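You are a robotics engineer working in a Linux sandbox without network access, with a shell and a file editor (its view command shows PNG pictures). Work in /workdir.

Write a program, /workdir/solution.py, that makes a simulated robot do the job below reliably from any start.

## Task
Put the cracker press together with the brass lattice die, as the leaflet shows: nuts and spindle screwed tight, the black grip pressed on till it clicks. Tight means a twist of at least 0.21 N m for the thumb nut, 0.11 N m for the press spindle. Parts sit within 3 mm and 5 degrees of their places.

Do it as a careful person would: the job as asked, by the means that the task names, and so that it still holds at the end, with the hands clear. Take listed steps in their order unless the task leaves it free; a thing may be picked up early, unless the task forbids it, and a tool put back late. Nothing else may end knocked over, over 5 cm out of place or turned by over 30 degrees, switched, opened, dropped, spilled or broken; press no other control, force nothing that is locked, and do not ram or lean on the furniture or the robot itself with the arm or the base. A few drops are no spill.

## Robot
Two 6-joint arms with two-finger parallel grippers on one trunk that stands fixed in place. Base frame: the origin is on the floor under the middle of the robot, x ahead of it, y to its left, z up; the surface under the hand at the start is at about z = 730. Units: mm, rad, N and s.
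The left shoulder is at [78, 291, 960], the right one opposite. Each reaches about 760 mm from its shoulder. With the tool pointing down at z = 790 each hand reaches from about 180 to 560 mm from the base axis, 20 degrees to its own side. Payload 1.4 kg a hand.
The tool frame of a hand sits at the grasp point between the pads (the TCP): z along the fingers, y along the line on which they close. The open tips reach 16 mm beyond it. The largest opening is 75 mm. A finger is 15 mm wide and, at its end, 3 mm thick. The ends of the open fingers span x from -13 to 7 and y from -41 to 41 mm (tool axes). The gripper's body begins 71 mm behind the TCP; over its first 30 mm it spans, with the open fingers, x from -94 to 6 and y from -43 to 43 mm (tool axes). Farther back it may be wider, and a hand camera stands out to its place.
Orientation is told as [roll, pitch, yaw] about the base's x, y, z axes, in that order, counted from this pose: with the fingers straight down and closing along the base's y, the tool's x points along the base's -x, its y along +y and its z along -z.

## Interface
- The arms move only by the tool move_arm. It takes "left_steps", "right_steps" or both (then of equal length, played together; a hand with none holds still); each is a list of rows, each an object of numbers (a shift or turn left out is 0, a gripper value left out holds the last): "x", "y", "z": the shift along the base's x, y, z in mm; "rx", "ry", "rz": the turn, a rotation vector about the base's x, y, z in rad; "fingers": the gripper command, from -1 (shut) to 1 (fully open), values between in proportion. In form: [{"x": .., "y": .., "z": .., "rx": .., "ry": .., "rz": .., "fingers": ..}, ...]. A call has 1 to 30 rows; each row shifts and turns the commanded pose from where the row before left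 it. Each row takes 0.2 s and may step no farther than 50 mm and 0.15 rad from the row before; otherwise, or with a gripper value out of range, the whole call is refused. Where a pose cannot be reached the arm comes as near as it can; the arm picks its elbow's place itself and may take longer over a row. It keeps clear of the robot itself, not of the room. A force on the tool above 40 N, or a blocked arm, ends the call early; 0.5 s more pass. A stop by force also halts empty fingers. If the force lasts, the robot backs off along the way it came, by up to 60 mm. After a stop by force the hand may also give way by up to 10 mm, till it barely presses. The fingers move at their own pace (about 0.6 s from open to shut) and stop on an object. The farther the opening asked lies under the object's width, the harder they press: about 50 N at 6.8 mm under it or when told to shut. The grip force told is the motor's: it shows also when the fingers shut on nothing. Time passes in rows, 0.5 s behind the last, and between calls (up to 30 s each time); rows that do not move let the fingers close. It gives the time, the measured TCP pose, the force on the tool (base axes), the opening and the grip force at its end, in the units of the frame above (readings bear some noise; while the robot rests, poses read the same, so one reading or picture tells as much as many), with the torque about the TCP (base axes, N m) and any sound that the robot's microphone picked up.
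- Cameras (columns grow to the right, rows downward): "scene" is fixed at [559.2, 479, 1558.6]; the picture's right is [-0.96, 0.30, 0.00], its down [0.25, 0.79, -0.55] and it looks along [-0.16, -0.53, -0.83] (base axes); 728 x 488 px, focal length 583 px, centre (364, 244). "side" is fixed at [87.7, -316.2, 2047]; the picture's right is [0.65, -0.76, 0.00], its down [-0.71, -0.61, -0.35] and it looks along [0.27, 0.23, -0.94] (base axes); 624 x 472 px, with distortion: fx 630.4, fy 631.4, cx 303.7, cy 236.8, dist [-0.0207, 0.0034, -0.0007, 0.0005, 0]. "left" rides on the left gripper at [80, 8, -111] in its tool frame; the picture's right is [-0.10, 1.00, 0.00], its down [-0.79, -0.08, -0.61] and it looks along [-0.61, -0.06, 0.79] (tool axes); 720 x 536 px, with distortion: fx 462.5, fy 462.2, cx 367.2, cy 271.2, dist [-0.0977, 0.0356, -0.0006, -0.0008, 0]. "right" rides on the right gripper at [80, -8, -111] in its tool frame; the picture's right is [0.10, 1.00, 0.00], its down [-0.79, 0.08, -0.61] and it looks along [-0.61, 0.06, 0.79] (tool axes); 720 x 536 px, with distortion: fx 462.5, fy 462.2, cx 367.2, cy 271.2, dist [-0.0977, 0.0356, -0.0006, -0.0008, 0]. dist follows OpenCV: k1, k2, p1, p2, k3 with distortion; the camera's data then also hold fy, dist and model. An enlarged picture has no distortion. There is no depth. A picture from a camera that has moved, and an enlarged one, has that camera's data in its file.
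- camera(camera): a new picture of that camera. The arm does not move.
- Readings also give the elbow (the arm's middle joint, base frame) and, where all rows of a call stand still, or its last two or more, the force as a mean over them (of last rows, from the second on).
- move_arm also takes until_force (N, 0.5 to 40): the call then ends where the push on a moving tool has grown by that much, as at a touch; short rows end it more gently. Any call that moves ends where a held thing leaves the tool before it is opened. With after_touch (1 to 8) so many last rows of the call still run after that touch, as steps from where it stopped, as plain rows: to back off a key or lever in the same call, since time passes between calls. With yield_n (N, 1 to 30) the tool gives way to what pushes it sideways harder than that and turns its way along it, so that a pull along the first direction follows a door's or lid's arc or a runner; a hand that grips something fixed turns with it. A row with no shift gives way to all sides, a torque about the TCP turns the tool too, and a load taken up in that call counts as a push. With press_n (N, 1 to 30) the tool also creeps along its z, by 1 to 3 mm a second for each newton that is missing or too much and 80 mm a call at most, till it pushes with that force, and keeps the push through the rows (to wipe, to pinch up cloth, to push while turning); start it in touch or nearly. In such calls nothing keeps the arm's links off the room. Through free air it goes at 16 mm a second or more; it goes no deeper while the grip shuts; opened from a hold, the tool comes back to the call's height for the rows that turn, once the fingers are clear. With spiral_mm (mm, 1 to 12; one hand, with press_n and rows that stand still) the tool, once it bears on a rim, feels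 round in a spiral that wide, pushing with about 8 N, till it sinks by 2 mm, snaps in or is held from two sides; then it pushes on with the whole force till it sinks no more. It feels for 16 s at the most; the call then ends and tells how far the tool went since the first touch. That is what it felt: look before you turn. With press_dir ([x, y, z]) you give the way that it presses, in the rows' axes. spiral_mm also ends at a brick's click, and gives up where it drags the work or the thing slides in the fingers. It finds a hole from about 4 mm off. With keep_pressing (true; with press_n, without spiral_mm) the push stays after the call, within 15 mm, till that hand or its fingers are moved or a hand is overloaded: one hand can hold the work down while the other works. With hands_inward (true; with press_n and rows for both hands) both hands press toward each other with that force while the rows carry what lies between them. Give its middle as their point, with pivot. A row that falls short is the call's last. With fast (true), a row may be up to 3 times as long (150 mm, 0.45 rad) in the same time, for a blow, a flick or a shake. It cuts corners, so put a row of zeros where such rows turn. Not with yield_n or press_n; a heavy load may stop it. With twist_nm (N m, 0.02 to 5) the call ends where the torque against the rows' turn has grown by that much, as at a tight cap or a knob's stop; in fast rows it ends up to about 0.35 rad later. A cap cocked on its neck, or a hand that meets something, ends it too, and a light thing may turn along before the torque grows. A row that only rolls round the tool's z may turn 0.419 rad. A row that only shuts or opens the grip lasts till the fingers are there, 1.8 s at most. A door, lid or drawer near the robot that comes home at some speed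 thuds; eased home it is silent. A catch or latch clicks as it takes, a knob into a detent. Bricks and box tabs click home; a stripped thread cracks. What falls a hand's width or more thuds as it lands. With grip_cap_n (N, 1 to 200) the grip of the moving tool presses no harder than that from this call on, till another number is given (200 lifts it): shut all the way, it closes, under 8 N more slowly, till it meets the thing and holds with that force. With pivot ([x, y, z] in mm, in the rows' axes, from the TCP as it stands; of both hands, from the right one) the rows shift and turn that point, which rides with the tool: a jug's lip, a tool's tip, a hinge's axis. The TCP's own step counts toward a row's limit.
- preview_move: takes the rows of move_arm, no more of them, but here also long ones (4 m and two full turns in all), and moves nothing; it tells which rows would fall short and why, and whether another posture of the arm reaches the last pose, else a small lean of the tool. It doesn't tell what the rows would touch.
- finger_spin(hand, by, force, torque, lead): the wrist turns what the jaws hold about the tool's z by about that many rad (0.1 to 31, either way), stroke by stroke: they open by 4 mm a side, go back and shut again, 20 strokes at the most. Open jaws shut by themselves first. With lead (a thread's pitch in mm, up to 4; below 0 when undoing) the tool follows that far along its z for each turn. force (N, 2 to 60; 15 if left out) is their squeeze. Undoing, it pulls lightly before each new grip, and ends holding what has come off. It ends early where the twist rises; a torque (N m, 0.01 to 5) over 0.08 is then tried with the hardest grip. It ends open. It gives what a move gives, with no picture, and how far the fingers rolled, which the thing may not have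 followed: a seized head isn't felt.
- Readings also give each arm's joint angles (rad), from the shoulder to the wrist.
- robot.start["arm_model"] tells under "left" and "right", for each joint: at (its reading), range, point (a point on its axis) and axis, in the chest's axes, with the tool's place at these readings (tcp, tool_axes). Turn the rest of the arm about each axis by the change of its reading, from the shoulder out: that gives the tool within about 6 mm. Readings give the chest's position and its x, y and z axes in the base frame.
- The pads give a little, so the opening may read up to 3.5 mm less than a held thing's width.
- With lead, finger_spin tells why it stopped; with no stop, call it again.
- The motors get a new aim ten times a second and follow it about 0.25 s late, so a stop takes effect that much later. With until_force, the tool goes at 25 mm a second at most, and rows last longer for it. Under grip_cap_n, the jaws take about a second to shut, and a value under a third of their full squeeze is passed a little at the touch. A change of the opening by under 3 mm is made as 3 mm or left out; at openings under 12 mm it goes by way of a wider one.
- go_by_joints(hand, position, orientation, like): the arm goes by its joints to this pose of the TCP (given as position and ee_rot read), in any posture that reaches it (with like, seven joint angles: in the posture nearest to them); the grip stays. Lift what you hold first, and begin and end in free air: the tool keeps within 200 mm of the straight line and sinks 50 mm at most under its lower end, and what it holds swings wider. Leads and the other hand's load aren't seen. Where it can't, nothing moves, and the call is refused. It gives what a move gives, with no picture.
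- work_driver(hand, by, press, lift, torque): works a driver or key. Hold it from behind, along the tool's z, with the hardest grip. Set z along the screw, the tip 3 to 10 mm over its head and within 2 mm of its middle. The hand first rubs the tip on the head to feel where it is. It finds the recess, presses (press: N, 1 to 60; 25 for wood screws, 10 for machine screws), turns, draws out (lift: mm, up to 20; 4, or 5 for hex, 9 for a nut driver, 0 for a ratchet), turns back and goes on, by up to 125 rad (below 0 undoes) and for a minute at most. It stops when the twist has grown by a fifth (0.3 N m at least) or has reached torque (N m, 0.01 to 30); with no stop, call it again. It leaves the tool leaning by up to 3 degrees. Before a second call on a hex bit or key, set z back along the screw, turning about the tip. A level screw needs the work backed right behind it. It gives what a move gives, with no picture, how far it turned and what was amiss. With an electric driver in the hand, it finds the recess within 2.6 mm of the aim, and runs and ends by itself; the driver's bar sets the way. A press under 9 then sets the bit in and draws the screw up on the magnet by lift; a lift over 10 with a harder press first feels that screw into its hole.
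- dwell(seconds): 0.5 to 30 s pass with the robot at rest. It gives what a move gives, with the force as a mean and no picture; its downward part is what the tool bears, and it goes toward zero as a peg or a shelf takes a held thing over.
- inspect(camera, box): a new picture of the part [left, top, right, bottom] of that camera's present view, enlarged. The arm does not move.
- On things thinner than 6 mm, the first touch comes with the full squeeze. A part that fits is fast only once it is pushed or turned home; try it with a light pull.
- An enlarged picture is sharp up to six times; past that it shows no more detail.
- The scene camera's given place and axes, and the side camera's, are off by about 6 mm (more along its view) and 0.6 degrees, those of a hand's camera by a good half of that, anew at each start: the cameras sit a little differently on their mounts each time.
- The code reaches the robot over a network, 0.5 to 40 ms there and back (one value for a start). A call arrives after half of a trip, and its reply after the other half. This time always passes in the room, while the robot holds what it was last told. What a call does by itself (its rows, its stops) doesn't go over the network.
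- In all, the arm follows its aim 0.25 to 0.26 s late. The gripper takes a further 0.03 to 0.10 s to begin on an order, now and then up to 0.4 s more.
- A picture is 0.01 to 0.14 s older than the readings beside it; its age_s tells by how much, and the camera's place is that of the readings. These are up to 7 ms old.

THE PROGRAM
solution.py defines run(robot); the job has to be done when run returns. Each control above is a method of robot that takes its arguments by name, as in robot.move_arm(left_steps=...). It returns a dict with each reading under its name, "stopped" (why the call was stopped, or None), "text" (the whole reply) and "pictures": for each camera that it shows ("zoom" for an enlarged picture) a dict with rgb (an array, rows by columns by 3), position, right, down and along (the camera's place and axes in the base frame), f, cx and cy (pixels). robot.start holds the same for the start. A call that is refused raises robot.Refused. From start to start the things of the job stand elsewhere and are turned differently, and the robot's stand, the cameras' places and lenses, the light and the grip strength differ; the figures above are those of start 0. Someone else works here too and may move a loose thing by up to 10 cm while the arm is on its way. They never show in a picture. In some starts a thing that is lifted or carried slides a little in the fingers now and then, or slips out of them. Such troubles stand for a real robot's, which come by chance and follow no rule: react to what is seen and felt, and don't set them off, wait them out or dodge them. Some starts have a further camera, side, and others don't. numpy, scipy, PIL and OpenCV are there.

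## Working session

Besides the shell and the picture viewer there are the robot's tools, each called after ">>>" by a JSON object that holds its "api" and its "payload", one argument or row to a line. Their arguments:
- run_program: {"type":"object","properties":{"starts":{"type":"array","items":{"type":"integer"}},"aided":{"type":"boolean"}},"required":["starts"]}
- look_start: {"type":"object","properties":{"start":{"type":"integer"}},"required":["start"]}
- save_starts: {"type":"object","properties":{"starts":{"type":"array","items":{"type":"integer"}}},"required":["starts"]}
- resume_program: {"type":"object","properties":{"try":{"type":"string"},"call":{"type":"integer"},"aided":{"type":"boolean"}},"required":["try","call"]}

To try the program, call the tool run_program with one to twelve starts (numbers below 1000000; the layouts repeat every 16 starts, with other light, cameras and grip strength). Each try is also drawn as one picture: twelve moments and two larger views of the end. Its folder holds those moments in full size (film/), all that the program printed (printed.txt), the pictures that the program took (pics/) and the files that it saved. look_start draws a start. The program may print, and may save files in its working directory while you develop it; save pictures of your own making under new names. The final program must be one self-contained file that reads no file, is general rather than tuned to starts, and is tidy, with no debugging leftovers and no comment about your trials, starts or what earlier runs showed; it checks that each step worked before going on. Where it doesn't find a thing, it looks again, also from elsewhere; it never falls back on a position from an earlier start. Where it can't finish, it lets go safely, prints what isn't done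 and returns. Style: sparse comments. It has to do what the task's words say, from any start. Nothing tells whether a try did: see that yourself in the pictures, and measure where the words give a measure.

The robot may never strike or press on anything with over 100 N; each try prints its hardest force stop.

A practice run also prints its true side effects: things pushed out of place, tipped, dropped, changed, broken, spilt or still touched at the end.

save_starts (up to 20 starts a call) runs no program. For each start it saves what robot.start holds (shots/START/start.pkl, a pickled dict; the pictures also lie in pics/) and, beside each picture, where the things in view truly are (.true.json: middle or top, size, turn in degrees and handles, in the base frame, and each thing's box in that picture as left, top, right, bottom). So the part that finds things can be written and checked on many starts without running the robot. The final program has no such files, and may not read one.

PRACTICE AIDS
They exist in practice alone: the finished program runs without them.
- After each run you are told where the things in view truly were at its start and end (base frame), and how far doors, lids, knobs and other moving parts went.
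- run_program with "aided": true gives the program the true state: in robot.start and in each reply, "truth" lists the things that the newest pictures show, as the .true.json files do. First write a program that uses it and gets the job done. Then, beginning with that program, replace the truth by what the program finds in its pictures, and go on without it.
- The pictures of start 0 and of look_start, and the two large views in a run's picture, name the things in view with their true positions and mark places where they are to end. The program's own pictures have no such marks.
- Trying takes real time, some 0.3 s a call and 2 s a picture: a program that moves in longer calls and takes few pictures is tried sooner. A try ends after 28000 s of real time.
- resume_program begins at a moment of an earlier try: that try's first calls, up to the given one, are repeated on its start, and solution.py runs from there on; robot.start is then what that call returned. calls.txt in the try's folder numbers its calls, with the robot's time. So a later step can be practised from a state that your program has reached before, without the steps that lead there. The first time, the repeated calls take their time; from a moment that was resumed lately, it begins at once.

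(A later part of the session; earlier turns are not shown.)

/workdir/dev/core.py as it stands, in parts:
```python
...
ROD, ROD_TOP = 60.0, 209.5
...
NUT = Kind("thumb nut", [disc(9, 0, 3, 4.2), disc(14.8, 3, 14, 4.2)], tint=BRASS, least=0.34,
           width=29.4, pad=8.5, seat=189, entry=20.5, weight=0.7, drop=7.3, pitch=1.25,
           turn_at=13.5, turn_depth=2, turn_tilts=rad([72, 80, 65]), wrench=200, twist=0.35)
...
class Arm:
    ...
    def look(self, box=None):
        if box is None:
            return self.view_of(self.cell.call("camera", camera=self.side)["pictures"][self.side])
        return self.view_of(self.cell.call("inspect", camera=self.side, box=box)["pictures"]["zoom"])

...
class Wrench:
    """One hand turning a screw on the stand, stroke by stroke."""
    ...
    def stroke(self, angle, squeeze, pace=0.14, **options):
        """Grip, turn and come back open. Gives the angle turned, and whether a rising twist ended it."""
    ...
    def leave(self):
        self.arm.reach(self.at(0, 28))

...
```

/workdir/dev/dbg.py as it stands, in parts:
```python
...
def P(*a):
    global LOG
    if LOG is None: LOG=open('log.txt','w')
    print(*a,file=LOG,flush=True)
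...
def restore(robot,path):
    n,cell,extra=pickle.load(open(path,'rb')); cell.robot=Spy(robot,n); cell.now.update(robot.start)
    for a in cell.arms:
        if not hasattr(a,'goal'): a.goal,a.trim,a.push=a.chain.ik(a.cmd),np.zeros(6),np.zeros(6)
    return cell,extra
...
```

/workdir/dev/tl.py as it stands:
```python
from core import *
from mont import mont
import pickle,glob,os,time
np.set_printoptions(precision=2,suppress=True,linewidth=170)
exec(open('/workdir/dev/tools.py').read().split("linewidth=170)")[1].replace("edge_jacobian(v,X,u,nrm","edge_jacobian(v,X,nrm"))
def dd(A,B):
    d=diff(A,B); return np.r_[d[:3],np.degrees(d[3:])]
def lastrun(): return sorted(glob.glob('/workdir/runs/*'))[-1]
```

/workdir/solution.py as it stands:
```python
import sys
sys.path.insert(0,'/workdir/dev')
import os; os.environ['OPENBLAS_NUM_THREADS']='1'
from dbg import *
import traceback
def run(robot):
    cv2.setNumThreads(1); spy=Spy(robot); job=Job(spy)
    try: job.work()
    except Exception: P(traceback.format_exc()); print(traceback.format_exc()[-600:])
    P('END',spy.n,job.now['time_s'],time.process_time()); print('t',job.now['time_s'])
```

```bash
cd /workdir; cat src/f_hand.py; cat tmp/tl.sh; cat tmp/e5.py; cat tmp/whole.py
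```

```text
# ---------------------------------------------------------------- handling


def unspun(T, like):
    """The pose T without its spin about its own axis, counted from another pose."""
    return pose(between(like[:3, 2], T[:3, 2]) @ like[:3, :3], T[:3, 3])


def alike(kind, T, like):
    """Of the poses in which a part looks as it does at T, the one nearest to another pose."""
    if kind.sides:
        return min(T @ spins(kind.sides), key=lambda S: norm(diff(S, like)[3:]))
    return unspun(T, like)


class Handler(Finder):
    """Takes parts and sets them down."""

    def snap(self, name, view, items):  # DEV
        import dbg  # DEV
        dbg.snap(f"v{self.robot.n:04d}_{name}", view, items)  # DEV

    def holds(self, arm):
        return arm.load is not None and abs(arm.gap + 1 - arm.load.kind.width) < 5

    def grasp(self, arm, thing, tool):
        kind = thing.kind
        self.approach(arm, shift(z=kind.hover) @ tool, kind.width + 12)
        level = abs(thing.T[2, 2]) > 0.99 or abs(thing.T[2, 2]) < 0.1 and kind.lies
        slop = spread(3, 3, 0.1, 0.001, 0.001, 0.05) if level else spread(3, 3, 2, 0.06, 0.06, 0.08)
        for near in (False, True):
            view = arm.look()
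            cov = spread(1.5, 1.5, 0.8, 0.008, 0.008, 0.02) if near else arm.doubt(arm.seeming(view, thing.T)) + slop
            T, score, _ = locate(view, kind.shape, thing.T, cov, self.around(thing.T, thing))
            P("  seen", kind.name, round(score, 2), dd(T, thing.T))  # DEV
            self.snap("seen", view, [(kind.shape, T)])  # DEV
            if score > (0.45 if near else 0.3):
                tool, thing.T = alike(kind, T, thing.T) @ inv(thing.T) @ tool, T
            elif not near:
                self.lose(thing)
            if not near:
                arm.reach(tool)
            arm.settle(tool, 1.0, tries=4)
            P("  at", dd(arm.tool, tool))  # DEV
        arm.fingers(0, grip_cap_n=kind.squeeze)
        pad = thing.T @ shift(z=kind.pad)
        off = diff(inv(arm.tool) @ pad, inv(tool) @ pad)
        arm.load = Thing(kind, nudge(inv(tool) @ pad, off * (1, 0, 1, 0, 1, 0)) @ shift(z=-kind.pad))
        P("  gap", kind.name, arm.gap, arm.reading("gripper_force"))  # DEV
        if not self.holds(arm):
            arm.load = None
            arm.fingers(kind.width + 12)
            raise Trouble(f"the fingers missed the {kind.name}")
        (self.loose if thing in self.loose else self.fixed).remove(thing)

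    def take(self, arm, thing, tool):
        self.grasp(arm, thing, tool)
        self.lift(arm)
        self.check_load(arm)

    def lift(self, arm):
        """Go straight up, far enough to bring the load off the stand if it is there."""
        kind, T = arm.load.kind, arm.carrying(arm.x)
        rise = kind.hover + 5
        if norm(T[:2, 3] - self.stand[:2, 3]) < 70:
            rise = max(5, BOARD + kind.seat + kind.entry + 20 - T[2, 3])
        arm.reach(shift(z=rise) @ arm.tool)

    def check_load(self, arm):
        """See how the part sits in the fingers, and where the stand is. Gives how clearly the stand showed."""
        load, kind = arm.load, arm.load.kind
        if not self.holds(arm):
            raise Trouble(f"the {kind.name} has left the fingers")
        view = arm.look()
        expected = view.tool @ load.T
        hiding = self.around(expected)
        T, score, _ = locate(view, kind.shape, expected, spread(1.2, 1.2, 1.2, 0.015, 0.015, 0.015), hiding)
        first = score  # DEV
        if score < 0.6:
            wider = locate(view, kind.shape, expected, self.slide_doubt(view.tool, expected), hiding)
            if wider[1] > score + 0.1:
                T, score, _ = wider
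        was = load.T  # DEV
        if score > 0.35:
            load.T = inv(view.tool) @ (T if kind.sides or kind is GRIP else unspun(T, expected))
        seen = 0
        if norm(T[:2, 3] - self.stand[:2, 3]) < 90:
            seen = self.watch(arm) if kind is YOKE else self.anchor(arm, view, (kind.shape, T))
        P("  load", kind.name, round(first, 2), round(score, 2), round(seen, 2), dd(load.T, was), arm.gap)  # DEV
        self.snap("load", view, [(kind.shape, arm.tool @ load.T)] + self.around(self.stand))  # DEV
        return seen

    @staticmethod
    def slide_doubt(tool, T):
        """Covariance of a held part's pose if it may have slid or swung between the pads."""
        x, y, z = tool[:3, :3].T
        modes = np.array([[*4 * x, 0, 0, 0], [*4 * z, 0, 0, 0], 0.12 * np.r_[np.cross(y, T[:3, 3] - apply(tool, PAD)), y]])
        return modes.T @ modes + spread(0.5, 0.5, 0.5, 0.01, 0.01, 0.01)

    def watch(self, arm):
        """Let the other hand's camera tell where this hand's load is."""
        other = self.other(arm)
        if norm(other.q - PARK) < 0.2:
            return 0
        view = other.look()
        self.anchor(other, view, (arm.load.kind.shape, arm.carrying(arm.x)))
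        return arm.learn(arm.carrying, view, arm.load.kind.shape, self.around(self.stand))

    def insert(self, arm, seat, last):
        kind = arm.load.kind
        goal = alike(kind, seat, last @ arm.load.T)

        def at(z, x=0.0, y=0.0, yaw=0.0):
            return arm.relaxed(shift(x, y, z) @ goal @ spin(yaw) @ inv(arm.load.T), kind.play)

        def height():
            self.check_load(arm)
            P("    err", dd(arm.carrying(arm.x), goal), arm.reading("wrist_force"))  # DEV
            return arm.carrying(arm.x)[2, 3] - seat[2, 3]

        def circle(z, radius, turns=4):
            t = np.arange(1, 7.5 * turns + 1) / (7.5 * turns)
            r, a = radius * np.minimum(t / 0.88, (1 - t) / 0.12), 2 * pi * turns * t
            yaw = 0.003 * r * np.sin(1.6 * a) * (kind is YOKE)
            arm.trace([at(z, *p) for p in zip(r * np.cos(a), r * np.sin(a), yaw)])

        def check_way():
            if min(slack(arm.joints_for(at(z))) for z in (kind.drop, kind.entry + 20)) < 0 \
                    or self.room(arm, at(kind.drop), arm.gap, alone=True) < -1.5:
                raise Trouble(f"the {kind.name} sits badly in the fingers")

        check_way()
        self.travel(arm, arm.joints_near(at(kind.entry + 20)))
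        if kind is YOKE:
            self.face(self.other(arm), apply(self.stand, 175 * UP), 0, rad(70), 240)
        if self.check_load(arm) < 0.35:
            raise Trouble("the stand is not where it was")
        for attempt in range(4):
            check_way()
            arm.reach(at(kind.entry + 5), pace=6)
            arm.settle(at(kind.entry + 5), 1.0, tries=4)
            arm.reach(at(max(kind.entry - 6, 0)), -1.0 * UP, rows=5)
            if height() < kind.entry - 3:
                break
            circle(max(kind.entry - 6, 0), 7 + attempt)
            if height() < kind.entry - 3:
                break
            arm.reach(at(kind.entry + 14))
            self.check_load(arm)
        else:
            raise Trouble(f"the {kind.name} would not go in")
        arm.reach(at(kind.drop), -1.5 * UP * (not kind.drop), pace=6, rows=3)
        for attempt in range(4):
            if height() < kind.drop + 3:
                return
            circle(kind.drop, 7 + attempt)
        raise Trouble(f"the {kind.name} would not go home")

    def release(self, arm):
        load, arm.load = arm.load, None
        thing = Thing(load.kind.plain, arm.tool @ load.T)
        arm.trim = np.zeros(6)
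        arm.follow([arm.q] * 2, ())
        arm.fingers(load.kind.width + 4)
        arm.reach(shift(z=load.kind.hover + load.kind.drop) @ arm.tool, pace=8)
        return thing

    def free_spots(self, kind, near):
        """Rest poses on the board, the roomy and near ones first."""
        spots = []
        for x, y in itertools.product(range(-150, 100, 25), range(-250, 251, 25)):
            p = self.centre + (x, y, 0)
            room = min(t.clearance(np.array([p + z * UP for z in (5, 25, 65)]).T, 120) for t in self.things)
            if room > kind.size / 2 + 12:
                spots.append((0.15 * norm((p - near)[:2]) - min(room - kind.size / 2, 50), p))
        spots.sort(key=lambda s: s[0])
        apart = []
        for _, p in spots:
            if all(norm(p - q) > 70 for q in apart):
                apart.append(p)
        return [shift(*p) @ T for p in apart for T in rests(kind.plain)[::2]]

    def set_down(self, arm, tool):
        self.travel(arm, arm.joints_near(shift(z=30) @ tool))
        T = tool @ arm.load.T
        self.check_load(arm)
        arm.reach(T @ inv(arm.load.T), -1.5 * UP, pace=5)
        self.loose.append(self.release(arm))

    def put_back(self, arm):
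        """Lay the load on a free spot of the board."""
        kind = arm.load.kind
        for T in self.free_spots(kind, arm.tool[:3, 3]):
            tool = self.easiest(arm, self.options(arm, spun(kind, T, inv(arm.load.T)), 35), 35, kind.width + 4, [])[1]
            if tool is not None:
                return self.set_down(arm, tool)
        raise NoWay(f"no place to lay the {kind.name} down")

    def foresee(self, thing, seat, coming):
        """What it will cost to bring a part to its seat once some others are on the stand."""
        now, self.fixed = self.fixed, [*self.fixed, *coming]
        cost, self.fixed = self.plan(thing, seat)[0], now
        return cost

    def shunt(self, thing, seat, coming=()):
        """Lay a part anew so that it can be brought to its seat in one grasp; False if there is no way."""
        plain, best = thing.kind, (np.inf,)
        kinds = [plain] + [plain.held_at(*end) for end in plain.ends]
        self.loose.remove(thing)
        for i, T in enumerate(self.free_spots(plain, thing.middle)):
            if i > 80 or i > 20 and best[0] < 25:
                break
            onward = self.foresee(Thing(plain, T), seat, coming)
            for kind in kinds if onward < best[0] - 2 else ():
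                cost, *way = self.plan(Thing(kind, thing.T), T)
                best = min(best, (cost + onward, kind, T, *way), key=lambda b: b[0])
        self.loose.append(thing)
        if best[0] == np.inf:
            return False
        _, thing.kind, T, arm, first, last = best
        P("shunt", best[0], thing.kind.pad, self.where(Thing(plain, T)))  # DEV
        self.take(arm, thing, first)
        self.set_down(arm, alike(plain, T, last @ arm.load.T) @ inv(arm.load.T))
        return True

    def seated(self, kind, seat, near=None):
        """Whether a part is seen in its place. One that is seen askew there counts as loose."""
        def views():
            if near:
                yield near, near.look()
            for swing, arm in itertools.product((0, 35), self.arms):
                yield from ((arm, view) for view in self.tour(arm, [(due.middle, swing, 15, 240, due)]))

        due, askew = Thing(kind, shift(z=kind.drop * bool(kind.pitch)) @ seat), []
        doubt = spread(1, 1, 2, 0.03, 0.03, 0.02 + 0.3 * (kind is GRIP))
        for arm, view in views():
            self.anchor(arm, view, (kind.shape, due.T))
            T, score, _ = locate(view, kind.shape, due.T, doubt, self.around(seat))
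            P("  seated", kind.name, round(score, 2), dd(T, due.T))  # DEV
            self.snap("seated", view, [(kind.shape, T)] + self.around(self.stand))  # DEV
            off = T[:3, 3] - due.T[:3, 3]
            if score > 0.45 and norm(off[:2]) < 2.8 and abs(off[2]) < 2.8 + bool(kind.pitch) and lean(T) < rad(5):
                self.fixed.append(due)
                return True
            T, score, _ = locate(view, kind.shape, shift(z=4) @ due.T, doubt + spread(4, 4, 4, 0.1, 0.1, 0), self.around(seat))
            if score > 0.55 and apply(T, kind.middle)[2] > due.middle[2]:
                askew.append(Thing(kind, T, score))
        if len(askew) > 1:
            self.loose.append(max(askew, key=lambda t: t.merit))
        return False
sed -n "/===== $2 /,/===== $3 /p" runs/$1/log.txt | grep -v -E "STOP.*torque|CHECK|LAG|gauge|calibrate" | sed -E 's/\.0\b//g; s/, 0\)/)/g; s/ +/ /g; s/stroke //' | cut -c1-130
import os; os.environ['OPENBLAS_NUM_THREADS']='1'
from dbg import *
import traceback,dbg
np.set_printoptions(precision=2,suppress=True,linewidth=200)
def curve(j,kind,y,plan):
    seat,thing=j.seat(kind,y),j.mounted(kind,y); thing.T=seat.copy(); arm,tools=j.come_to(thing,seat); tools=tools[:28]; last=None
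    for cap,way,dz,depth,o in plan:
        qs=[arm.joints_for(shift(z=dz)@T@shift(z=depth)) for T in tools]; path=qs[::way]
        last=way; arm.follow([path[0]]*2,()); e=dd(arm.tool,arm.tool_at(path[0]))[:3]; arm.fingers(0,grip_cap_n=cap); g=arm.reading('gripper_force'); gap=arm.gap; s=''
        try: arm.follow(path[1:],-.5*UP,**o)
        except Stopped: s='STOP'
        tz=arm.reading('torque')[2]; F=arm.reading('wrist_force'); g2=arm.gap
        k=int(np.argmin(norm(np.array(path)-arm.q,axis=1))); arm.fingers(kind.width+14); arm.follow(path[k::-2]+[path[0]],()); arm.look()
        t=j.robot.screws(0); t=t[-1][2] if kind is SPINDLE else t[1 if y>0 else 2][1]
        P(kind.name[-3:],way,dz,depth,o.get('twist_nm'),'g',g,gap,g2,'tz',tz,k,s,'yaw',t,j.robot.truth['press yoke']['yaw'],j.heard); j.heard.clear()
    j.leave(arm); j.park(arm)
def run(robot):
    cv2.setNumThreads(1); j,_=restore(robot,'/workdir/runs/029_start46/ck_17.pkl')
    known=set(robot.start); call=Cell.call
    def spy(s,name,**k):
        r=call(s,name,**k)
        if name=='move_arm':
            a=s.arms['right_steps' in k]; P('   ',s.robot.n,a.side,dd(a.read,a.cmd),a.reading('wrist_force'),np.round(slack(a.q),2),{x:v for x,v in r.items() if x not in known and x!='truth'})
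        return r
    try:
        thing=j.mounted(GRIP); _,arm,tool,_=j.plan(thing,j.seat(GRIP)); j.take(arm,thing,tool); j.put_back(arm)
        Cell.call=spy
        curve(j,NUT,ROD,[(44,1,1,2,{})]*4+[(200,1,1,2,{})]*6)
    except Exception: P(traceback.format_exc())
import os; os.environ['OPENBLAS_NUM_THREADS']='1'
from dbg import *
import traceback
def run(robot):
    cv2.setNumThreads(1); spy=Spy(robot); job=Job(spy)
    try: job.work()
    except Exception: P(traceback.format_exc()); print(traceback.format_exc()[-600:])
    P('END',spy.n,job.now['time_s'],time.process_time()); print('t',job.now['time_s'])
```

```bash
cd /workdir; bash tmp/tl.sh 039_start44 12 16 | cut -c1-220 | head -120
```

```text
===== 12 tighten a thumb nut
sweep left 2.1 72
 1.35 False 28.7 28.7 55.7 0.1 [ 0.15 3.45 -0.7 ] [(938, -29), (939, 153)]
 1.35 False 28.9 28.9 56.1 0.13 [ 0.3 2.32 -3.63] [(938, -104), (939, 153)]
 1.35 False 28.9 28.9 55.5 0.15 [ 0.19 2.58 -3.19] [(938, -180), (939, 153)]
 1.35 False 28.9 28.9 55.7 0.12 [ 0.64 2.75 -3.45] [(938, 104), (939, 153)]
 1.35 False 28.5 28.5 56.5 0 [ 0.04 1.71 -3.58] [(937, 26), (939, 153)]
 0.03 True 28.1 28.1 56.1 0.18 [ 0.56 1.01 -1.64] [(937, 24), (939, 154)]
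 1 False 27.7 28.9 55.3 0.3 [ 2.35 1.24 -3.12] 
 0 True 27.7 27.7 56.4 0.08 [ 0.81 1.14 -1.31] [(937, -13), (939, 155)]
 1 False 27.7 28.9 55.5 0.67 [ 3.77 0.47 -0.9 ] 
SHORT ["row 1 (row 1: the arm can't take that pose from this posture; short by 0 mm and 0.052 rad)"]
TROUBLE the left arm fell short 645 1128.9
sweep left 2.1 72
 0.07 True 27.7 27.7 55.8 0.17 [ 1.14 1.62 -1.11] [(937, -16, 1), (939, 156)]
 1 False 27.7 28.3 56 0.71 [ 2.64 1.37 -3.24] 
SHORT ["row 1 (row 1: the arm can't take that pose from this posture; short by 0 mm and 0.07 rad)"]
TROUBLE the left arm fell short 674 1182.3
sweep left 2.1 72
 0.22 True 28.7 27.9 56.2 0.03 [-1.91 1.43 -1.98] [(937, -62, 1), (939, 157)]
 1 False 28.7 28.3 54.8 0.63 [ 0.83 2.61 -0.25] 
 0.2 True 28.7 27.6 55.8 -0.11 [-2.03 1.18 0.22] [(937, -62, 1), (939, 158)]
 1 False 28.7 28.3 56.4 0.62 [-0.41 3.65 0.3 ] 
 0.2 True 28.7 27.7 55.5 -0.05 [ 0.12 1.14 -0.33] [(937, -62, 1), (939, 160)]
tightened thumb nut 2.4 3 0 []
===== 13 tighten a thumb nut
sweep right 2.1 72
 0.01 True 27.7 27.7 55.2 -0.03 [ 0.57 0.49 -1.08] [(937, -62, 1), (939, 159)]
 1 False 27.7 28.1 56 0.05 [ 3.73 2.15 -0.14] 
 0.02 True 28.3 28.1 56.1 0.18 [-0.4 -0.84 0.59] [(937, -63, 1), (939, 127)]
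 1 False 29.4 27.7 55.7 0.16 [-1. 0.18 -1.89] 
 0.52 True 28.9 28.5 55.6 -0.03 [1.24 2.36 0.02] [(937, -62), (938, 65)]
tightened thumb nut 2 3 0 []
===== 14 tighten a thumb nut
sweep left 2.1 72
 0.3 True 28.7 28.3 55.7 0.24 [-1.19 1.17 -3.09] [(937, -63), (938, 65)]
 1 False 28.7 28.3 56 0.6 [0.88 2.4 0.11] 
 0.21 True 28.7 27.7 55.8 -0.04 [ 0.2 1.11 -1.32] [(937, -63), (938, 65)]
 1 False 28.7 28.3 56.2 0.65 [ 0.26 2.94 -0.8 ] 
 0.17 True 28.7 27.7 56.3 -0.16 [-2.03 0.65 -1.08] [(937, -63), (938, 65)]
tightened thumb nut 2.5 3 0 []
===== 15 tighten a thumb nut
sweep right 2.1 72
 0.01 True 28.9 28.9 55.8 0.18 [-0.33 0.63 1.04] [(937, -63), (938, 65)]
 1 False 28.9 27.9 56.3 -0.01 [-3.19 3.34 -1.29] 
 0.03 True 28.9 28.7 56.1 0.06 [-8.43 0.74 -1.95] [(937, -66), (938, 58)]
 1 False 28.7 28.3 55.9 0.19 [-8.41 1.64 -2.99] 
 0.24 True 28.9 27.6 55.8 0.07 [-7.19 6.24 -1.63] [(937, -65), (938, 2)]
tightened thumb nut 2 3 0 []
===== 16 start the spindle
```

```bash
cd /workdir; ls dev; cat dev/dbg.py | head -90; grep CHECKPOINT runs/039_start{44,39,34}/log.txt | grep -E " (10|12|16) "; ls runs | tail -12; cat build.py
```

```text
__pycache__
core.py
dbg.py
geo.py
kin.py
mont.py
rob.py
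tl.py
tools.py
truth.py
vis.py
from tl import *
import core
LOG=None
def P(*a):
    global LOG
    if LOG is None: LOG=open('log.txt','w')
    print(*a,file=LOG,flush=True)
class Spy:
    def __init__(s,robot,n=0): s.r=robot; s.Refused=robot.Refused; s.n=n; s.start=robot.start; s.truth={}; s.note(robot.start); s.rec=[]
    def note(s,r):
        for t in r.get('truth') or []:
            k=t['name']
            if k=='thumb nut': continue
            s.truth[k]=t
        if r.get('truth'):
            n=[t for t in r['truth'] if t['name']=='thumb nut']
            s.nuts=list({tuple(t['centre']):t for t in n}.values())
    def __getattr__(s,name):
        def f(**kw):
            s.n+=1
            r=getattr(s.r,name)(**kw); s.note(r)
            if r.get('stopped'): P('   STOP',s.n,name,r['stopped'])
            return r
        return f
def tp(spy,name):
    t=spy.truth[name]; return t['centre'],t['yaw'],t['tilt']
def checkpoint(cell,name,extra=None):
    r=cell.robot; cell.robot=None; now=cell.now; cell.now={k:v for k,v in now.items() if k!='pictures'}
    pickle.dump((r.n,cell,extra),open(f'ck_{name}.pkl','wb')); cell.robot=r; cell.now=now; P('CHECKPOINT',name,r.n,'t',cell.now['time_s'])
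def restore(robot,path):
    n,cell,extra=pickle.load(open(path,'rb')); cell.robot=Spy(robot,n); cell.now.update(robot.start)
    for a in cell.arms:
        if not hasattr(a,'goal'): a.goal,a.trim,a.push=a.chain.ik(a.cmd),np.zeros(6),np.zeros(6)
    return cell,extra
def keep(name,obj): pickle.dump(obj,open(name+'.pkl','wb'))
def shot(name,v,items=(),scale=1,gamma=.8): cv2.imwrite(name+'.png',draw(v,list(items),scale,None,gamma)[...,::-1])
KN=dict(zip('lattice die,star die,sealing ring,press barrel,piston,barrel collar,press yoke,thumb nut,press spindle,hand grip'.split(','),(DIE,STAR,RING,BARREL,PISTON,COLLAR,YOKE,NUT,SPINDLE,GRIP)))
def truepose(t):
    k=KN[t['name']]
    T=shift(*t['centre'])@spin(rad(t['yaw']))
    if t['tilt']>45: T=T@spin(pi/2)@tip(pi/2)
    return T@shift(*-k.middle)
def setup(robot):
    spy=Spy(robot); c=Cell(spy); t=spy.truth['star die']['centre']
    c.stand=shift(t[0]+135,t[1]-240,742); c.things=[Thing(FRAME,c.stand),Thing(LEAFLET,c.stand),Thing(SOCKET,c.stand@shift(82,-151))]
    c.things+=[Thing(KN[t['name']],truepose(t)) for t in list(spy.truth.values())+spy.nuts if t['name'] in KN]
    for a in c.arms:
        P('fingers',a.find_fingers(robot.start['pictures'][a.side]))
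    for a in c.arms: c.travel(a,PARK)
    for a in c.arms:
        target=apply(c.stand,(0,0,90)); d=target-a.chain.base; h0=atan2(d[1],d[0])
        for dh,tilt,dist in((0,20,330),(35,35,300),(-35,35,300),(0,50,260),(0,10,260)):
            q=a.joints_for(facing(target,h0+rad(dh),rad(tilt),dist))
            if slack(q)<0 or c.room(a,a.tool_at(q),75)<20: P('skip',dh,tilt); continue
            c.travel(a,q); v=a.look(); T0=v.T; s=a.anchor(v,STAND,c.stand,c.around(c.stand,c.things[0])); P(a.side,round(s,2),dd(T0,v.T))
        c.travel(a,PARK)
    return c
def box_of(view,X,margin=12):
    uv=view.pixel(X); lo,hi=uv.min(0)-margin,uv.max(0)+margin; size=np.array([view.w,view.h])
    k=np.clip(((hi-lo)/size).max(),1/6,1); a=np.clip((lo+hi-k*size)/2,0,size*(1-k))
    return [int(x) for x in(*a,*(a+k*size))]
def pick(c,thing,seat,rise,tag=''):
    k=thing.kind; cost,a,A,B=c.plan(thing,seat,rise); P('plan',k.name,a.side,round(cost,1),np.degrees(atan2(-A[2,0],-A[2,2])))
    o=c.other(a)
    if norm(o.q-PARK)>.2: c.travel(o,PARK)
    G=inv(thing.T)@A; a.fingers(min(75,k.width+12),grip_cap_n=k.squeeze); c.travel(a,a.joints_for(shift(z=k.hover)@A))
    for i in range(2):
        v=a.look(); cov=a.doubt(v,thing.T)+spread(3,3,.1,.001,.001,.05)
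        T,s,_=locate(v,k.shape,thing.T,cov,c.around(thing.T,thing)); P('  seen',round(s,2),dd(T,thing.T)); thing.T=T
        goal=shift(*(T[:3,3]-(A@inv(G))[:3,3]))@A
        if k.sides: goal=T@G
        if i==0: a.reach(goal)
        a.settle(goal,1.,tries=4); P('  at',dd(a.tool,goal))
    a.fingers(0); P('  gap',a.gap,a.reading('gripper_force')); held=inv(a.tool)@thing.T; held[1,3]-=(held@shift(z=k.pad))[1,3]
    c.things.remove(thing); a.load=Thing(k,held); a.reach(shift(z=k.hover+10)@a.tool);P('  lag',(a.goal-a.q)*1e3,'unit',a.chain.jacobian(a.q)[2]/STIFFNESS*1e3); a.P[PLAY,PLAY]+=np.diag(PLAY_SIZE**2)
    v=a.look(); z=a.look(box_of(v,apply(a.tool@held,k.cloud))); keep('hand'+tag,(v,z,held))
    T,s,cov=locate(z,k.shape,a.tool@held,spread(1.5,1.5,1.5,.02,.02,.02)); shot('hand'+tag,z,[(k.shape,T)],2)
    P('  in hand',round(s,2),dd(inv(a.tool)@T,held),np.sqrt(np.diag(cov)),a.gap); a.load.T=inv(a.tool)@T
    return a,B@inv(G)

def seer(c,a,seat):
    k=a.load.kind
    def see(tag,save=False):
        v=a.look(); T,s,_=locate(v,k.shape,a.tool@a.load.T,spread(.7,.7,.7,.01,.01,.01)); v.covers.append((k.shape,T))
        held=inv(a.tool)@T; s2=a.anchor(v,STAND,c.stand,c.around(c.stand,c.things[0]))
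        if save: shot(tag,v,[(k.shape,a.tool@held),(STAND,c.stand)],2)
        P(tag,round(s,2),round(s2,2),'held',dd(held,a.load.T)[[0,1,2,4]],'err',dd(a.tool@held,seat),'F',a.reading('wrist_force'),'lag',np.round((a.goal-a.q)*1e3))
        return v
    return see
def getv(f):
runs/039_start44/log.txt:CHECKPOINT 10 397 t 660.4
runs/039_start44/log.txt:CHECKPOINT 12 566 t 992.1
runs/039_start44/log.txt:CHECKPOINT 16 859 t 1473.3
runs/039_start39/log.txt:CHECKPOINT 10 410 t 659.5
runs/039_start39/log.txt:CHECKPOINT 12 559 t 963.5
runs/039_start39/log.txt:CHECKPOINT 16 960 t 1657.5
runs/039_start34/log.txt:CHECKPOINT 10 410 t 692.5
runs/039_start34/log.txt:CHECKPOINT 12 568 t 1003.6
runs/039_start34/log.txt:CHECKPOINT 16 1023 t 1820.6
038_start32
038_start33
038_start36
038_start39
038_start40
038_start44
039_start32
039_start34
039_start36
039_start39
039_start40
039_start44
import glob,sys
def text(files): return "\n\n".join(open(f).read().strip("\n")+"\n" for f in files)
src=sorted(glob.glob('/workdir/src/[a-z]_*.py'))
open('/workdir/dev/core.py','w').write(text(src))
if len(sys.argv)>1 and sys.argv[1]=='final': open('/workdir/solution.py','w').write(__import__('re').sub(r'\n\n\n+( +)',r'\n\n\1',''.join(l for l in text(src).splitlines(True) if '# DEV' not in l)))
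elif len(sys.argv)>1: open('/workdir/solution.py','w').write("import sys\nsys.path.insert(0,'/workdir/dev')\n"+open(sys.argv[1]).read())
```

```bash
cd /workdir; for s in 39 34; do bash tmp/tl.sh 039_start$s 12 16 | sed -E 's/\[ ?-?[0-9.]+ +-?[0-9.]+ +-?[0-9.]+ *\]//' | head -70; done
```

```text
===== 12 tighten a thumb nut
sweep left 2.1 72
 1.35 False 28.8 28.8 49.9 0.09  [(938, 121), (939, -136)]
 1.35 False 28.8 28.8 50.7 0.01  [(938, 43), (939, -136)]
 1.35 False 28.8 28.8 50.4 0.04  [(938, -36), (939, -136)]
OFF 0 [ 1.23 -1.85 7.51 -0.93 -0.51 0.13] [ 3.33 -1.35 -2.74 0.24 0.69 -0.36] [ 0. -0.02 0. 0.02 0.01 0.03] [0.82 0.97 0.85 0.75 2
TROUBLE the hand is pushed off the thumb nut 597 1037.9
sweep left 2.1 72
 0.61 True 28.2 28.2 51.4 -0.07  [(938, -72), (939, -136)]
 1 False 28.2 27.8 50.3 0.06  
 1.35 False 28.8 27.8 50.7 0.19  [(937, 170), (939, -136)]
 0.81 True 28.2 28.2 50.9 0.15  [(937, 133), (939, -135)]
 1 False 28.2 28.5 50.8 0.1  
 0.92 True 28.2 28.8 50.9 0.12  [(937, 100, 1), (939, -134)]
 1 False 27.8 28.8 51.3 1.54  
OFF 1 [ 6.86 9.81 -2.81 0.09 -0.5 1.85] [ 6.22 7.87 -4.1 0.14 -0.31 1.89] [-0. -0. 0. -0. -0. -0.] [ 0.59 0.53 1.83 -0.42 1.73 0.0
TROUBLE the hand is pushed off the thumb nut 661 1166.3
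stand 0.41 
stand 0.46 
stand 0.68 
sweep left 2.1 72
 0.15 True 28.5 27.8 50.7 -0.08  [(937, 62, 1), (939, -163)]
 1 False 28.5 28.2 50.2 0.51  
 0.14 True 28.5 27.8 46.3 0.15  [(937, 62, 1), (939, -163)]
 1 False 28.5 28.5 50.5 0.61  
 0.16 True 28.5 27.8 51.2 -0.11  [(937, 61, 1), (939, -163)]
tightened thumb nut 2.3 3 0 []
===== 13 tighten a thumb nut
sweep right 2.1 72
 0.19 True 28.5 27.5 50.7 0.09  [(937, 61, 1), (939, -164)]
 1 False 28.8 27.8 51 0.44  
 0.34 True 28.8 27.5 50.8 0.02  [(937, 61, 1), (939, 151)]
 1 False 29.1 28.5 51 0.44  
 0.14 True 28.2 27.2 51.3 0.02  [(937, 50, 1), (939, 124)]
tightened thumb nut 2.5 3 0.25 []
===== 14 tighten a thumb nut
sweep left 2.1 72
TROUBLE the stand is not where it was 795 1392.6
stand 0.39 
stand 0.47 
stand 0.76 
sweep left 1.9600000000000002 72
 0.13 True 28.2 27.8 50.9 -0.06  [(937, 51, 1), (939, 124)]
 1 False 28.2 28.5 51.3 0.26  
 0.18 True 28.5 27.8 51.5 -0.05  [(937, 48, 1), (939, 125)]
 1 False 28.5 28.2 50.7 0.59  
 0.19 True 28.5 27.8 50.4 0.14  [(937, 48, 1), (939, 125)]
tightened thumb nut 2.3 3 0 []
===== 15 tighten a thumb nut
sweep left 2.1 72
 0.11 True 27.8 27.8 51.1 0.11  [(937, 48, 1), (939, 121)]
 1 False 28.2 28.8 51.3 0.47  
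 1.35 False 28.2 27.8 51.1 0.21  [(937, 51), (938, 14)]
 1.35 False 28.8 28.2 51 0.63  [(937, 50), (938, -52)]
 1.31 True 27.8 28.2 51.5 0.19  [(937, 52), (938, -121)]
 1 False 27.8 28.5 50.6 0.32  
 0.12 True 27.8 28.8 51.2 0.02  [(937, 54), (938, -121)]
 1 False 27.8 28.5 51.3 0.34  
 0.02 True 27.8 28.2 50.9 0.4  [(937, 57), (938, -121)]
tightened thumb nut 7.2 3 0 []
===== 16 start the spindle
===== 12 tighten a thumb nut
sweep left 2.1 72
 1.35 False 28.6 28.6 50.9 0.09  [(939, -122), (939, 104)]
 1.35 False 28.9 28.9 50.9 0.03  [(938, 162), (939, 104)]
 1.35 False 28.9 28.9 51 -0.08  [(938, 85), (939, 104)]
 0.55 True 28.6 28.1 51.1 0.08  [(938, 48), (939, 104)]
 1 False 28.6 28.4 50.9 0.1  
 1.35 False 28.6 28.1 51.2 0.02  [(938, -81), (939, 104)]
 1.35 False 28.6 27.8 51.3 0.22  [(937, -144), (939, 104)]
 0.51 True 27.8 28.9 51 -0.07  [(937, -158), (939, 104)]
 1 False 28.9 28.1 51.2 0.18  
 1.2 True 28.9 28.9 50.7 0.12  [(937, 163, 1), (939, 107)]
 1 False 28.9 27.8 50.7 0.34  
 0.67 True 28.9 28.6 50.9 -0.19  [(937, 161, 1), (939, 108)]
 1 False 28.9 27.8 51.1 0.04  
 0.65 True 28.9 28.6 51.2 0.16  [(937, 156, 1), (939, 107)]
tightened thumb nut 13.7 3 0 []
===== 13 tighten a thumb nut
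sweep right 2.1 72
 0.3 True 28.4 28.4 51.1 0.11  [(937, 156, 1), (939, 90)]
 1 False 28.4 27.8 50.7 0.33  
 0.31 True 27.8 28.1 51 0.01  [(937, 157, 1), (939, 45)]
 1 False 28.9 28.6 50.8 0.26  
 1.35 False 28.4 28.4 50.6 0.11  [(937, 157, 1), (939, -26)]
 1.35 False 28.9 28.4 51.3 0.36  [(937, 157, 1), (939, -41)]
 0.01 True 28.1 28.1 50.5 0.25  [(937, 157, 1), (939, -42)]
 1 False 28.1 27.5 48.6 0.02  
 0.5 True 28.6 27.8 46.3 0.06  [(937, 157, 1), (939, -72)]
 1 False 28.6 28.6 51 0.13  
 0.07 True 27.8 27.8 51.3 0.17  [(937, 157, 1), (939, -84)]
tightened thumb nut 7.8 3 0 []
===== 14 tighten a thumb nut
sweep left 2.1 72
 0.07 True 28.6 28.9 50.8 0.13  [(937, 157, 1), (939, -84)]
 1 False 28.6 27.8 46.6 0.04  
 1.35 False 28.6 28.9 50.7 0.29  [(937, 156, 1), (939, -84)]
 1.35 False 28.6 28.9 50.6 0.45  [(937, 156, 1), (939, -83)]
SHORT ["row 1 (row 1: the arm can't take that pose from this posture; short by 0 mm and 0.052 rad)"]
TROUBLE the left arm fell short 801 1437.8
sweep left 2.1 72
 0.05 True 28.6 28.9 50.7 0.2  [(937, 156, 1), (939, -83)]
 1 False 28.6 27.5 45.5 0.01  
 1.2 True 28.6 28.1 51.3 0.29  [(937, 156, 1), (939, -83)]
 1 False 28.6 27.3 51.1 0.23  
 1.35 False 28.6 28.9 50.9 0.55  [(937, 156, 1), (939, -83)]
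 1.35 False 28.6 28.9 51.3 0.66  [(937, 156, 1), (939, -83)]
 0.13 True 28.6 28.9 51.2 0.08  [(937, 156, 1), (939, -83)]
 1 False 28.6 28.1 50.9 -0.24  
 1.35 False 28.6 28.9 50.9 0.21  [(937, 156, 1), (939, -83)]
 0.72 True 28.6 28.9 50.6 -0.12  [(937, 156, 1), (939, -82)]
 1 False 28.6 27.8 51.2 -0.06  
 0.72 True 28.6 28.9 51.1 -0.07  [(937, 156, 1), (939, -82)]
 1 False 28.4 27.5 50.2 -0.02  
 1.35 False 28.6 28.9 51.1 0.57  [(938, 156, 1), (939, -81)]
 0.71 True 28.6 28.9 51.3 0.08  [(937, 156, 1), (939, -81)]
 1 False 28.6 27.8 51.1 0.12  
 0.91 True 28.6 28.1 51.1 0.26  [(937, 135, 1), (939, -80)]
 1 False 28.6 28.4 51.4 0.53  
 0.45 True 28.6 28.9 50.9 0.15  [(937, 135, 1), (939, -80)]
 1 False 28.6 28.4 51.3 0.59  
 0.24 True 28.6 28.1 50.9 0.25  [(937, 135, 1), (939, -80)]
tightened thumb nut 18.3 3 0 []
===== 15 tighten a thumb nut
sweep right 2.1 72
 0.02 True 27.8 27.8 51.2 0  [(937, 135, 1), (939, -80)]
 1 False 27.8 28.1 51.7 0.26  
 0 True 27.8 27.8 50.5 -0.11  [(937, 135, 1), (939, -82)]
 1 False 27.8 27.8 51.6 0.29  
 0.04 True 27.8 27.8 50.3 0.03  [(937, 135, 1), (939, -84)]
tightened thumb nut 2 3 0 []
```

```bash
cd /workdir; grep -n -A8 "def screws" dev/dbg.py; cat > tmp/e6.py <<'E'
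import os; os.environ['OPENBLAS_NUM_THREADS']='1'
from dbg import *
import traceback,dbg,core
np.set_printoptions(precision=2,suppress=True,linewidth=200)
def state(j):
    t=j.robot.truth; n=sorted(j.robot.nuts,key=lambda t:-t['centre'][1]); y=t['press yoke']
    return [(t['centre'][2],t['yaw']) for t in n if t['centre'][2]>900],'yoke',y['centre'],y['yaw'],y['tilt'],'col',t['barrel collar']['centre'][2],t['press stand']['yaw']
def run(robot):
    cv2.setNumThreads(1); s=os.getcwd().split('start')[-1]; A=robot.start['time_s']<800
    j,_=restore(robot,f'/workdir/runs/039_start{s}/ck_{10 if A else 12}.pkl')
    def go(y,caps,angle):
        w=Wrench(j,NUT,y)
        for cap in caps:
            w.stroke(angle,cap); w.arm.look(); P('ST',y,cap,*state(j))
        w.leave()
    try:
        if A: go(ROD,[12]*12+[20]*3+[28]*3,1.3)
        else:
            for cap in (8,8,12,16,21,26,32):
                for y in (ROD,-ROD): go(y,[cap]*3,1.2)
    except Exception: P(traceback.format_exc())
E
python3 build.py tmp/e6.py
```

```text
(no output)
```

>>> {"api": "resume_program", "payload": {
  "try": "039_start44",
  "call": 397,
  "aided": true
}}

```text
start 44: the program ran to its end; ended at 846 s after 126 calls; force stops 0; side effects: none; picture: runs/040_start44/film.png
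truly, at the start (base frame, mm): lattice die middle [522.0, 152.0, 759.0], turned 136.0 degrees; sealing ring middle [382.0, 36.0, 746.0], turned 99.0 degrees; press barrel middle [501.0, 45.0, 782.0], turned 106.0 degrees; piston middle [641.0, -156.0, 767.0], turned 103.0 degrees; barrel collar middle [659.0, 163.0, 749.0], turned -146.0 degrees; press yoke middle [405.0, -135.0, 748.0], turned -90.0 degrees; thumb nut middle [367.0, -403.0, 749.0], turned 101.0 degrees; thumb nut middle [525.0, -446.0, 737.0], turned -176.0 degrees; press spindle middle [385.0, -258.0, 756.0], turned 82.0 degrees; hand grip middle [524.0, -264.0, 757.0], turned 119.0 degrees; star die middle [400.0, 115.0, 759.0], turned -90.0 degrees; orange t-shirt middle [610.0, -578.0, 752.0], its own corners (two of the hem, then the upper outer ends) [[633.0, -629.0, 733.0], [604.0, -574.0, 732.0], [672.0, -546.0, 731.0], [495.0, -622.0, 731.0]], the middle of its top edge [575.0, -533.0, 732.0], 22% lying open
truly, at the end (base frame, mm): lattice die middle [534.0, -125.0, 823.0], turned 148.0 degrees; sealing ring middle [534.0, -126.0, 826.0], turned 54.0 degrees; press barrel middle [534.0, -126.0, 870.0], turned 70.0 degrees; piston middle [534.0, -126.0, 865.0], turned 80.0 degrees; barrel collar middle [532.0, -125.0, 914.0], turned -154.0 degrees; press yoke middle [534.0, -125.0, 927.0], turned 90.0 degrees; thumb nut middle [535.0, -65.0, 936.0], turned -160.0 degrees; thumb nut middle [525.0, -446.0, 737.0], turned -176.0 degrees; press spindle middle [382.0, -257.0, 756.0], turned 170.0 degrees; hand grip middle [524.0, -264.0, 757.0], turned 119.0 degrees; press stand middle [535.0, -125.0, 847.0], turned -90.0 degrees; plywood work board middle [620.0, -125.0, 747.0], turned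 -90.0 degrees; leaflet middle [784.0, -125.0, 875.0], turned -90.0 degrees; star die middle [400.0, 115.0, 759.0], turned -90.0 degrees; orange t-shirt middle [610.0, -578.0, 752.0], its own corners (two of the hem, then the upper outer ends) [[633.0, -629.0, 733.0], [604.0, -574.0, 732.0], [672.0, -546.0, 731.0], [495.0, -622.0, 731.0]], the middle of its top edge [575.0, -533.0, 732.0], 22% lying open
```

>>> {"api": "resume_program", "payload": {
  "try": "039_start44",
  "call": 566,
  "aided": true
}}

```text
start 44: the program ran to its end; ended at 1635 s after 361 calls; force stops 0; side effects: none; picture: runs/041_start44/film.png
truly, at the start (base frame, mm): lattice die middle [522.0, 152.0, 759.0], turned 136.0 degrees; sealing ring middle [382.0, 36.0, 746.0], turned 99.0 degrees; press barrel middle [501.0, 45.0, 782.0], turned 106.0 degrees; piston middle [641.0, -156.0, 767.0], turned 103.0 degrees; barrel collar middle [659.0, 163.0, 749.0], turned -146.0 degrees; press yoke middle [405.0, -135.0, 748.0], turned -90.0 degrees; thumb nut middle [367.0, -403.0, 749.0], turned 101.0 degrees; thumb nut middle [525.0, -446.0, 737.0], turned -176.0 degrees; press spindle middle [385.0, -258.0, 756.0], turned 82.0 degrees; hand grip middle [524.0, -264.0, 757.0], turned 119.0 degrees; star die middle [400.0, 115.0, 759.0], turned -90.0 degrees; orange t-shirt middle [610.0, -578.0, 752.0], its own corners (two of the hem, then the upper outer ends) [[633.0, -629.0, 733.0], [604.0, -574.0, 732.0], [672.0, -546.0, 731.0], [495.0, -622.0, 731.0]], the middle of its top edge [575.0, -533.0, 732.0], 22% lying open
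truly, at the end (base frame, mm): lattice die middle [532.0, -126.0, 823.0], turned 144.0 degrees; sealing ring middle [532.0, -126.0, 826.0], turned 50.0 degrees; press barrel middle [531.0, -126.0, 870.0], turned 65.0 degrees; barrel collar middle [530.0, -124.0, 911.0], turned -158.0 degrees; press yoke middle [532.0, -125.0, 925.0], turned 86.0 degrees; thumb nut middle [537.0, -66.0, 938.0], turned 112.0 degrees; thumb nut middle [529.0, -185.0, 938.0], turned -132.0 degrees; press spindle middle [382.0, -257.0, 756.0], turned 170.0 degrees; hand grip middle [524.0, -264.0, 757.0], turned 119.0 degrees; press stand middle [533.0, -125.0, 847.0], turned -94.0 degrees; star die middle [400.0, 115.0, 759.0], turned -90.0 degrees; plywood work board middle [620.0, -125.0, 747.0], turned -90.0 degrees; leaflet middle [784.0, -125.0, 875.0], turned -90.0 degrees
```

```bash
cd /workdir; grep -E "^ST|Trace|Error|Trouble" runs/040_start44/log.txt | sed -E 's/\.0\b//g'; echo; grep -E "^ST|Trace|Error|Trouble" runs/041_start44/log.txt | sed -E 's/\.0\b//g; s/yoke //'
```

```text
ST 60 12 [(939, -16)] yoke [534, -125, 925] 90 0 col 911 -90
ST 60 12 [(938, -89)] yoke [534, -125, 925] 90 0 col 911 -90
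ST 60 12 [(938, -161)] yoke [534, -125, 925] 90 0 col 911 -90
ST 60 12 [(938, 127)] yoke [534, -124, 925] 90 0 col 912 -90
ST 60 12 [(938, 56)] yoke [534, -124, 925] 90 1 col 912 -90
ST 60 12 [(937, -17)] yoke [534, -124, 925] 90 1 col 912 -90
ST 60 12 [(937, -89)] yoke [534, -124, 926] 90 2 col 912 -90
ST 60 12 [(937, -161)] yoke [534, -124, 926] 90 3 col 912 -90
ST 60 12 [(937, 127)] yoke [534, -124, 926] 90 3 col 913 -90
ST 60 12 [(936, 56)] yoke [534, -125, 927] 90 4 col 913 -90
ST 60 12 [(936, -17)] yoke [534, -125, 927] 90 4 col 913 -90
ST 60 12 [(936, -88)] yoke [534, -125, 927] 90 5 col 914 -90
ST 60 20 [(936, -160)] yoke [534, -125, 927] 90 5 col 914 -90
Traceback (most recent call last):
core.Trouble: the hand is pushed off the thumb nut

ST 60 8 [(939, -10), (939, 153)] [534, -125, 925] 90 0 col 911 -90
ST 60 8 [(938, -82), (939, 153)] [534, -125, 925] 90 0 col 911 -90
ST 60 8 [(938, -152), (939, 153)] [534, -125, 925] 90 0 col 911 -90
ST -60 8 [(938, -152), (938, 89)] [534, -125, 925] 90 0 col 911 -90
ST -60 8 [(938, -152), (938, 19)] [534, -125, 925] 90 0 col 911 -90
ST -60 8 [(938, -152), (938, -51)] [534, -125, 925] 90 0 col 911 -90
ST 60 8 [(938, 145), (938, -51)] [534, -125, 925] 90 0 col 911 -90
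ST 60 8 [(938, 130), (938, -51)] [534, -125, 925] 90 0 col 911 -90
ST 60 8 [(938, 126), (938, -51)] [534, -125, 925] 90 0 col 911 -90
ST -60 8 [(938, 126), (938, -70)] [534, -125, 925] 90 0 col 911 -90
ST -60 8 [(938, 126), (938, -79)] [534, -125, 925] 90 0 col 911 -90
ST -60 8 [(938, 126), (938, -80)] [534, -125, 925] 90 0 col 911 -90
ST 60 12 [(938, 126), (938, -80)] [534, -125, 925] 90 0 col 911 -90
ST 60 12 [(938, 126), (938, -80)] [534, -125, 925] 90 0 col 911 -90
ST 60 12 [(938, 126), (938, -80)] [534, -125, 925] 90 0 col 911 -90
ST -60 12 [(938, 126), (938, -85)] [534, -125, 925] 90 0 col 911 -90
ST -60 12 [(938, 126), (938, -92)] [534, -125, 925] 90 0 col 911 -90
ST -60 12 [(938, 126), (938, -92)] [534, -125, 925] 90 0 col 911 -90
ST 60 16 [(938, 123), (938, -92)] [534, -125, 925] 90 0 col 911 -90
ST 60 16 [(938, 123), (938, -92)] [534, -125, 925] 90 0 col 911 -90
ST 60 16 [(938, 123), (938, -92)] [534, -125, 925] 90 0 col 911 -90
ST -60 16 [(938, 123), (938, -92)] [534, -125, 925] 90 0 col 911 -90
ST -60 16 [(938, 123), (938, -101)] [534, -125, 925] 90 0 col 911 -90
ST -60 16 [(938, 123), (938, -120)] [534, -125, 925] 90 0 col 911 -90
ST 60 21 [(938, 123), (938, -120)] [534, -125, 925] 90 0 col 911 -90
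ST 60 21 [(938, 123), (938, -120)] [534, -125, 925] 90 0 col 911 -90
ST 60 21 [(938, 123), (938, -120)] [534, -125, 925] 90 0 col 911 -90
ST -60 21 [(938, 119), (938, -126)] [532, -125, 925] 87 0 col 911 -94
ST -60 21 [(938, 119), (938, -132)] [532, -125, 925] 86 0 col 911 -94
ST -60 21 [(938, 119), (938, -133)] [532, -125, 925] 86 0 col 911 -94
ST 60 26 [(938, 112), (938, -133)] [532, -125, 925] 86 0 col 911 -94
ST 60 26 [(938, 112), (938, -133)] [532, -125, 925] 86 0 col 911 -94
ST 60 26 [(938, 112), (938, -132)] [532, -125, 925] 86 0 col 911 -94
Traceback (most recent call last):
core.Trouble: the stand is not where it was
```

```bash
cd /workdir; tail -22 runs/040_start44/log.txt | cut -c1-260 | sed -E 's/ +/ /g' | grep -v -E "File|\^|^ST"; echo; sed -n "/===== 12 /,/TROUBLE/p" runs/039_start39/log.txt | cut -c1-260 | sed -E 's/ +/ /g' | tail -12; tail -22 runs/041_start44/log.txt | cut -c1-200 | sed -E 's/ +/ /g' | grep -v -E "File|\^|^ST"
```

```text
 stroke 1.3 False 28.1 28.1 16.0 0.04 [-0.12 3.03 -1.07] 
 stroke 1.3 False 28.5 28.3 11.1 0.08 [-0.16 3.26 -2.26] 
 stroke 1.3 False 28.1 28.1 16.7 0.09 [-0.91 3.13 -1.7 ] 
OFF 0 [-2.88 -0.99 5.6 0.39 0.32 0.29] [-4.36 -5.6 -3.02 0.23 0.66 0.44] [-0.01 -0.03 0.03 -0.03 -0. -0.03] [0.92 0.94 0.91 0.54 2.76 0.85] [ 7.5 -12.8 -0.1]
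Traceback (most recent call last):
core.Trouble: the hand is pushed off the thumb nut


===== 12 tighten a thumb nut
CHECKPOINT 12 559 t 963.5
sweep left 2.1 72.0
 gauge thumb nut 0.77 0.6 [ 0.07 -0.03 0.76] count 0.6 [('yoke', 925.0, 0), (939.0, -164.0, 0), (939.0, -136.0, 0)]
 stroke 1.35 False 28.8 28.8 49.9 0.09 [ 1.59 -0.11 1.17] [(938.0, 121.0, 0), (939.0, -136.0, 0)]
 gauge thumb nut 0.7 0.59 [ 0.11 -0.11 0.49] count 0.41 [('yoke', 925.0, 0), (938.0, 121.0, 0), (939.0, -136.0, 0)]
 stroke 1.35 False 28.8 28.8 50.7 0.01 [1.06 0.54 0.21] [(938.0, 43.0, 0), (939.0, -136.0, 0)]
 gauge thumb nut 0.68 0.57 [-0.28 0.21 -0.24] count 0.18 [('yoke', 925.0, 0), (938.0, 43.0, 0), (939.0, -136.0, 0)]
 stroke 1.35 False 28.8 28.8 50.4 0.04 [ 1.53 -0.46 2.51] [(938.0, -36.0, 0), (939.0, -136.0, 0)]
 gauge thumb nut 0.68 0.66 [-0.16 0.28 -0.62] count 0.0 [('yoke', 925.0, 0), (938.0, -36.0, 0), (939.0, -136.0, 0)]
OFF 0 [ 1.23 -1.85 7.51 -0.93 -0.51 0.13] [ 3.33 -1.35 -2.74 0.24 0.69 -0.36] [ 0. -0.02 0. 0.02 0.01 0.03] [0.82 0.97 0.85 0.75 2.78 0.97] [-0.4 -1.2 -0.5]
TROUBLE the hand is pushed off the thumb nut 597 1037.9
sweep left 2.1 72.0
 gauge thumb nut 0.73 0.55 [ 0.15 -0.22 -0.73] count 0.0 [('yoke', 925.0, 0), (938.0, 119.0, 0), (938.0, -133.0, 0)]
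 stroke 1.2 False 29.1 29.1 26.3 0.17 [ 3.63 0.36 -2.68] 
 stroke 1.2 False 29.1 29.1 25.9 0.25 [ 2.79 1.69 -1.59] 
 stroke 1.2 False 29.1 29.1 27.7 0.17 [ 3.41 0.64 -2.28] 
sweep right 2.1 72.0
Traceback (most recent call last):
core.Trouble: the stand is not where it was
```

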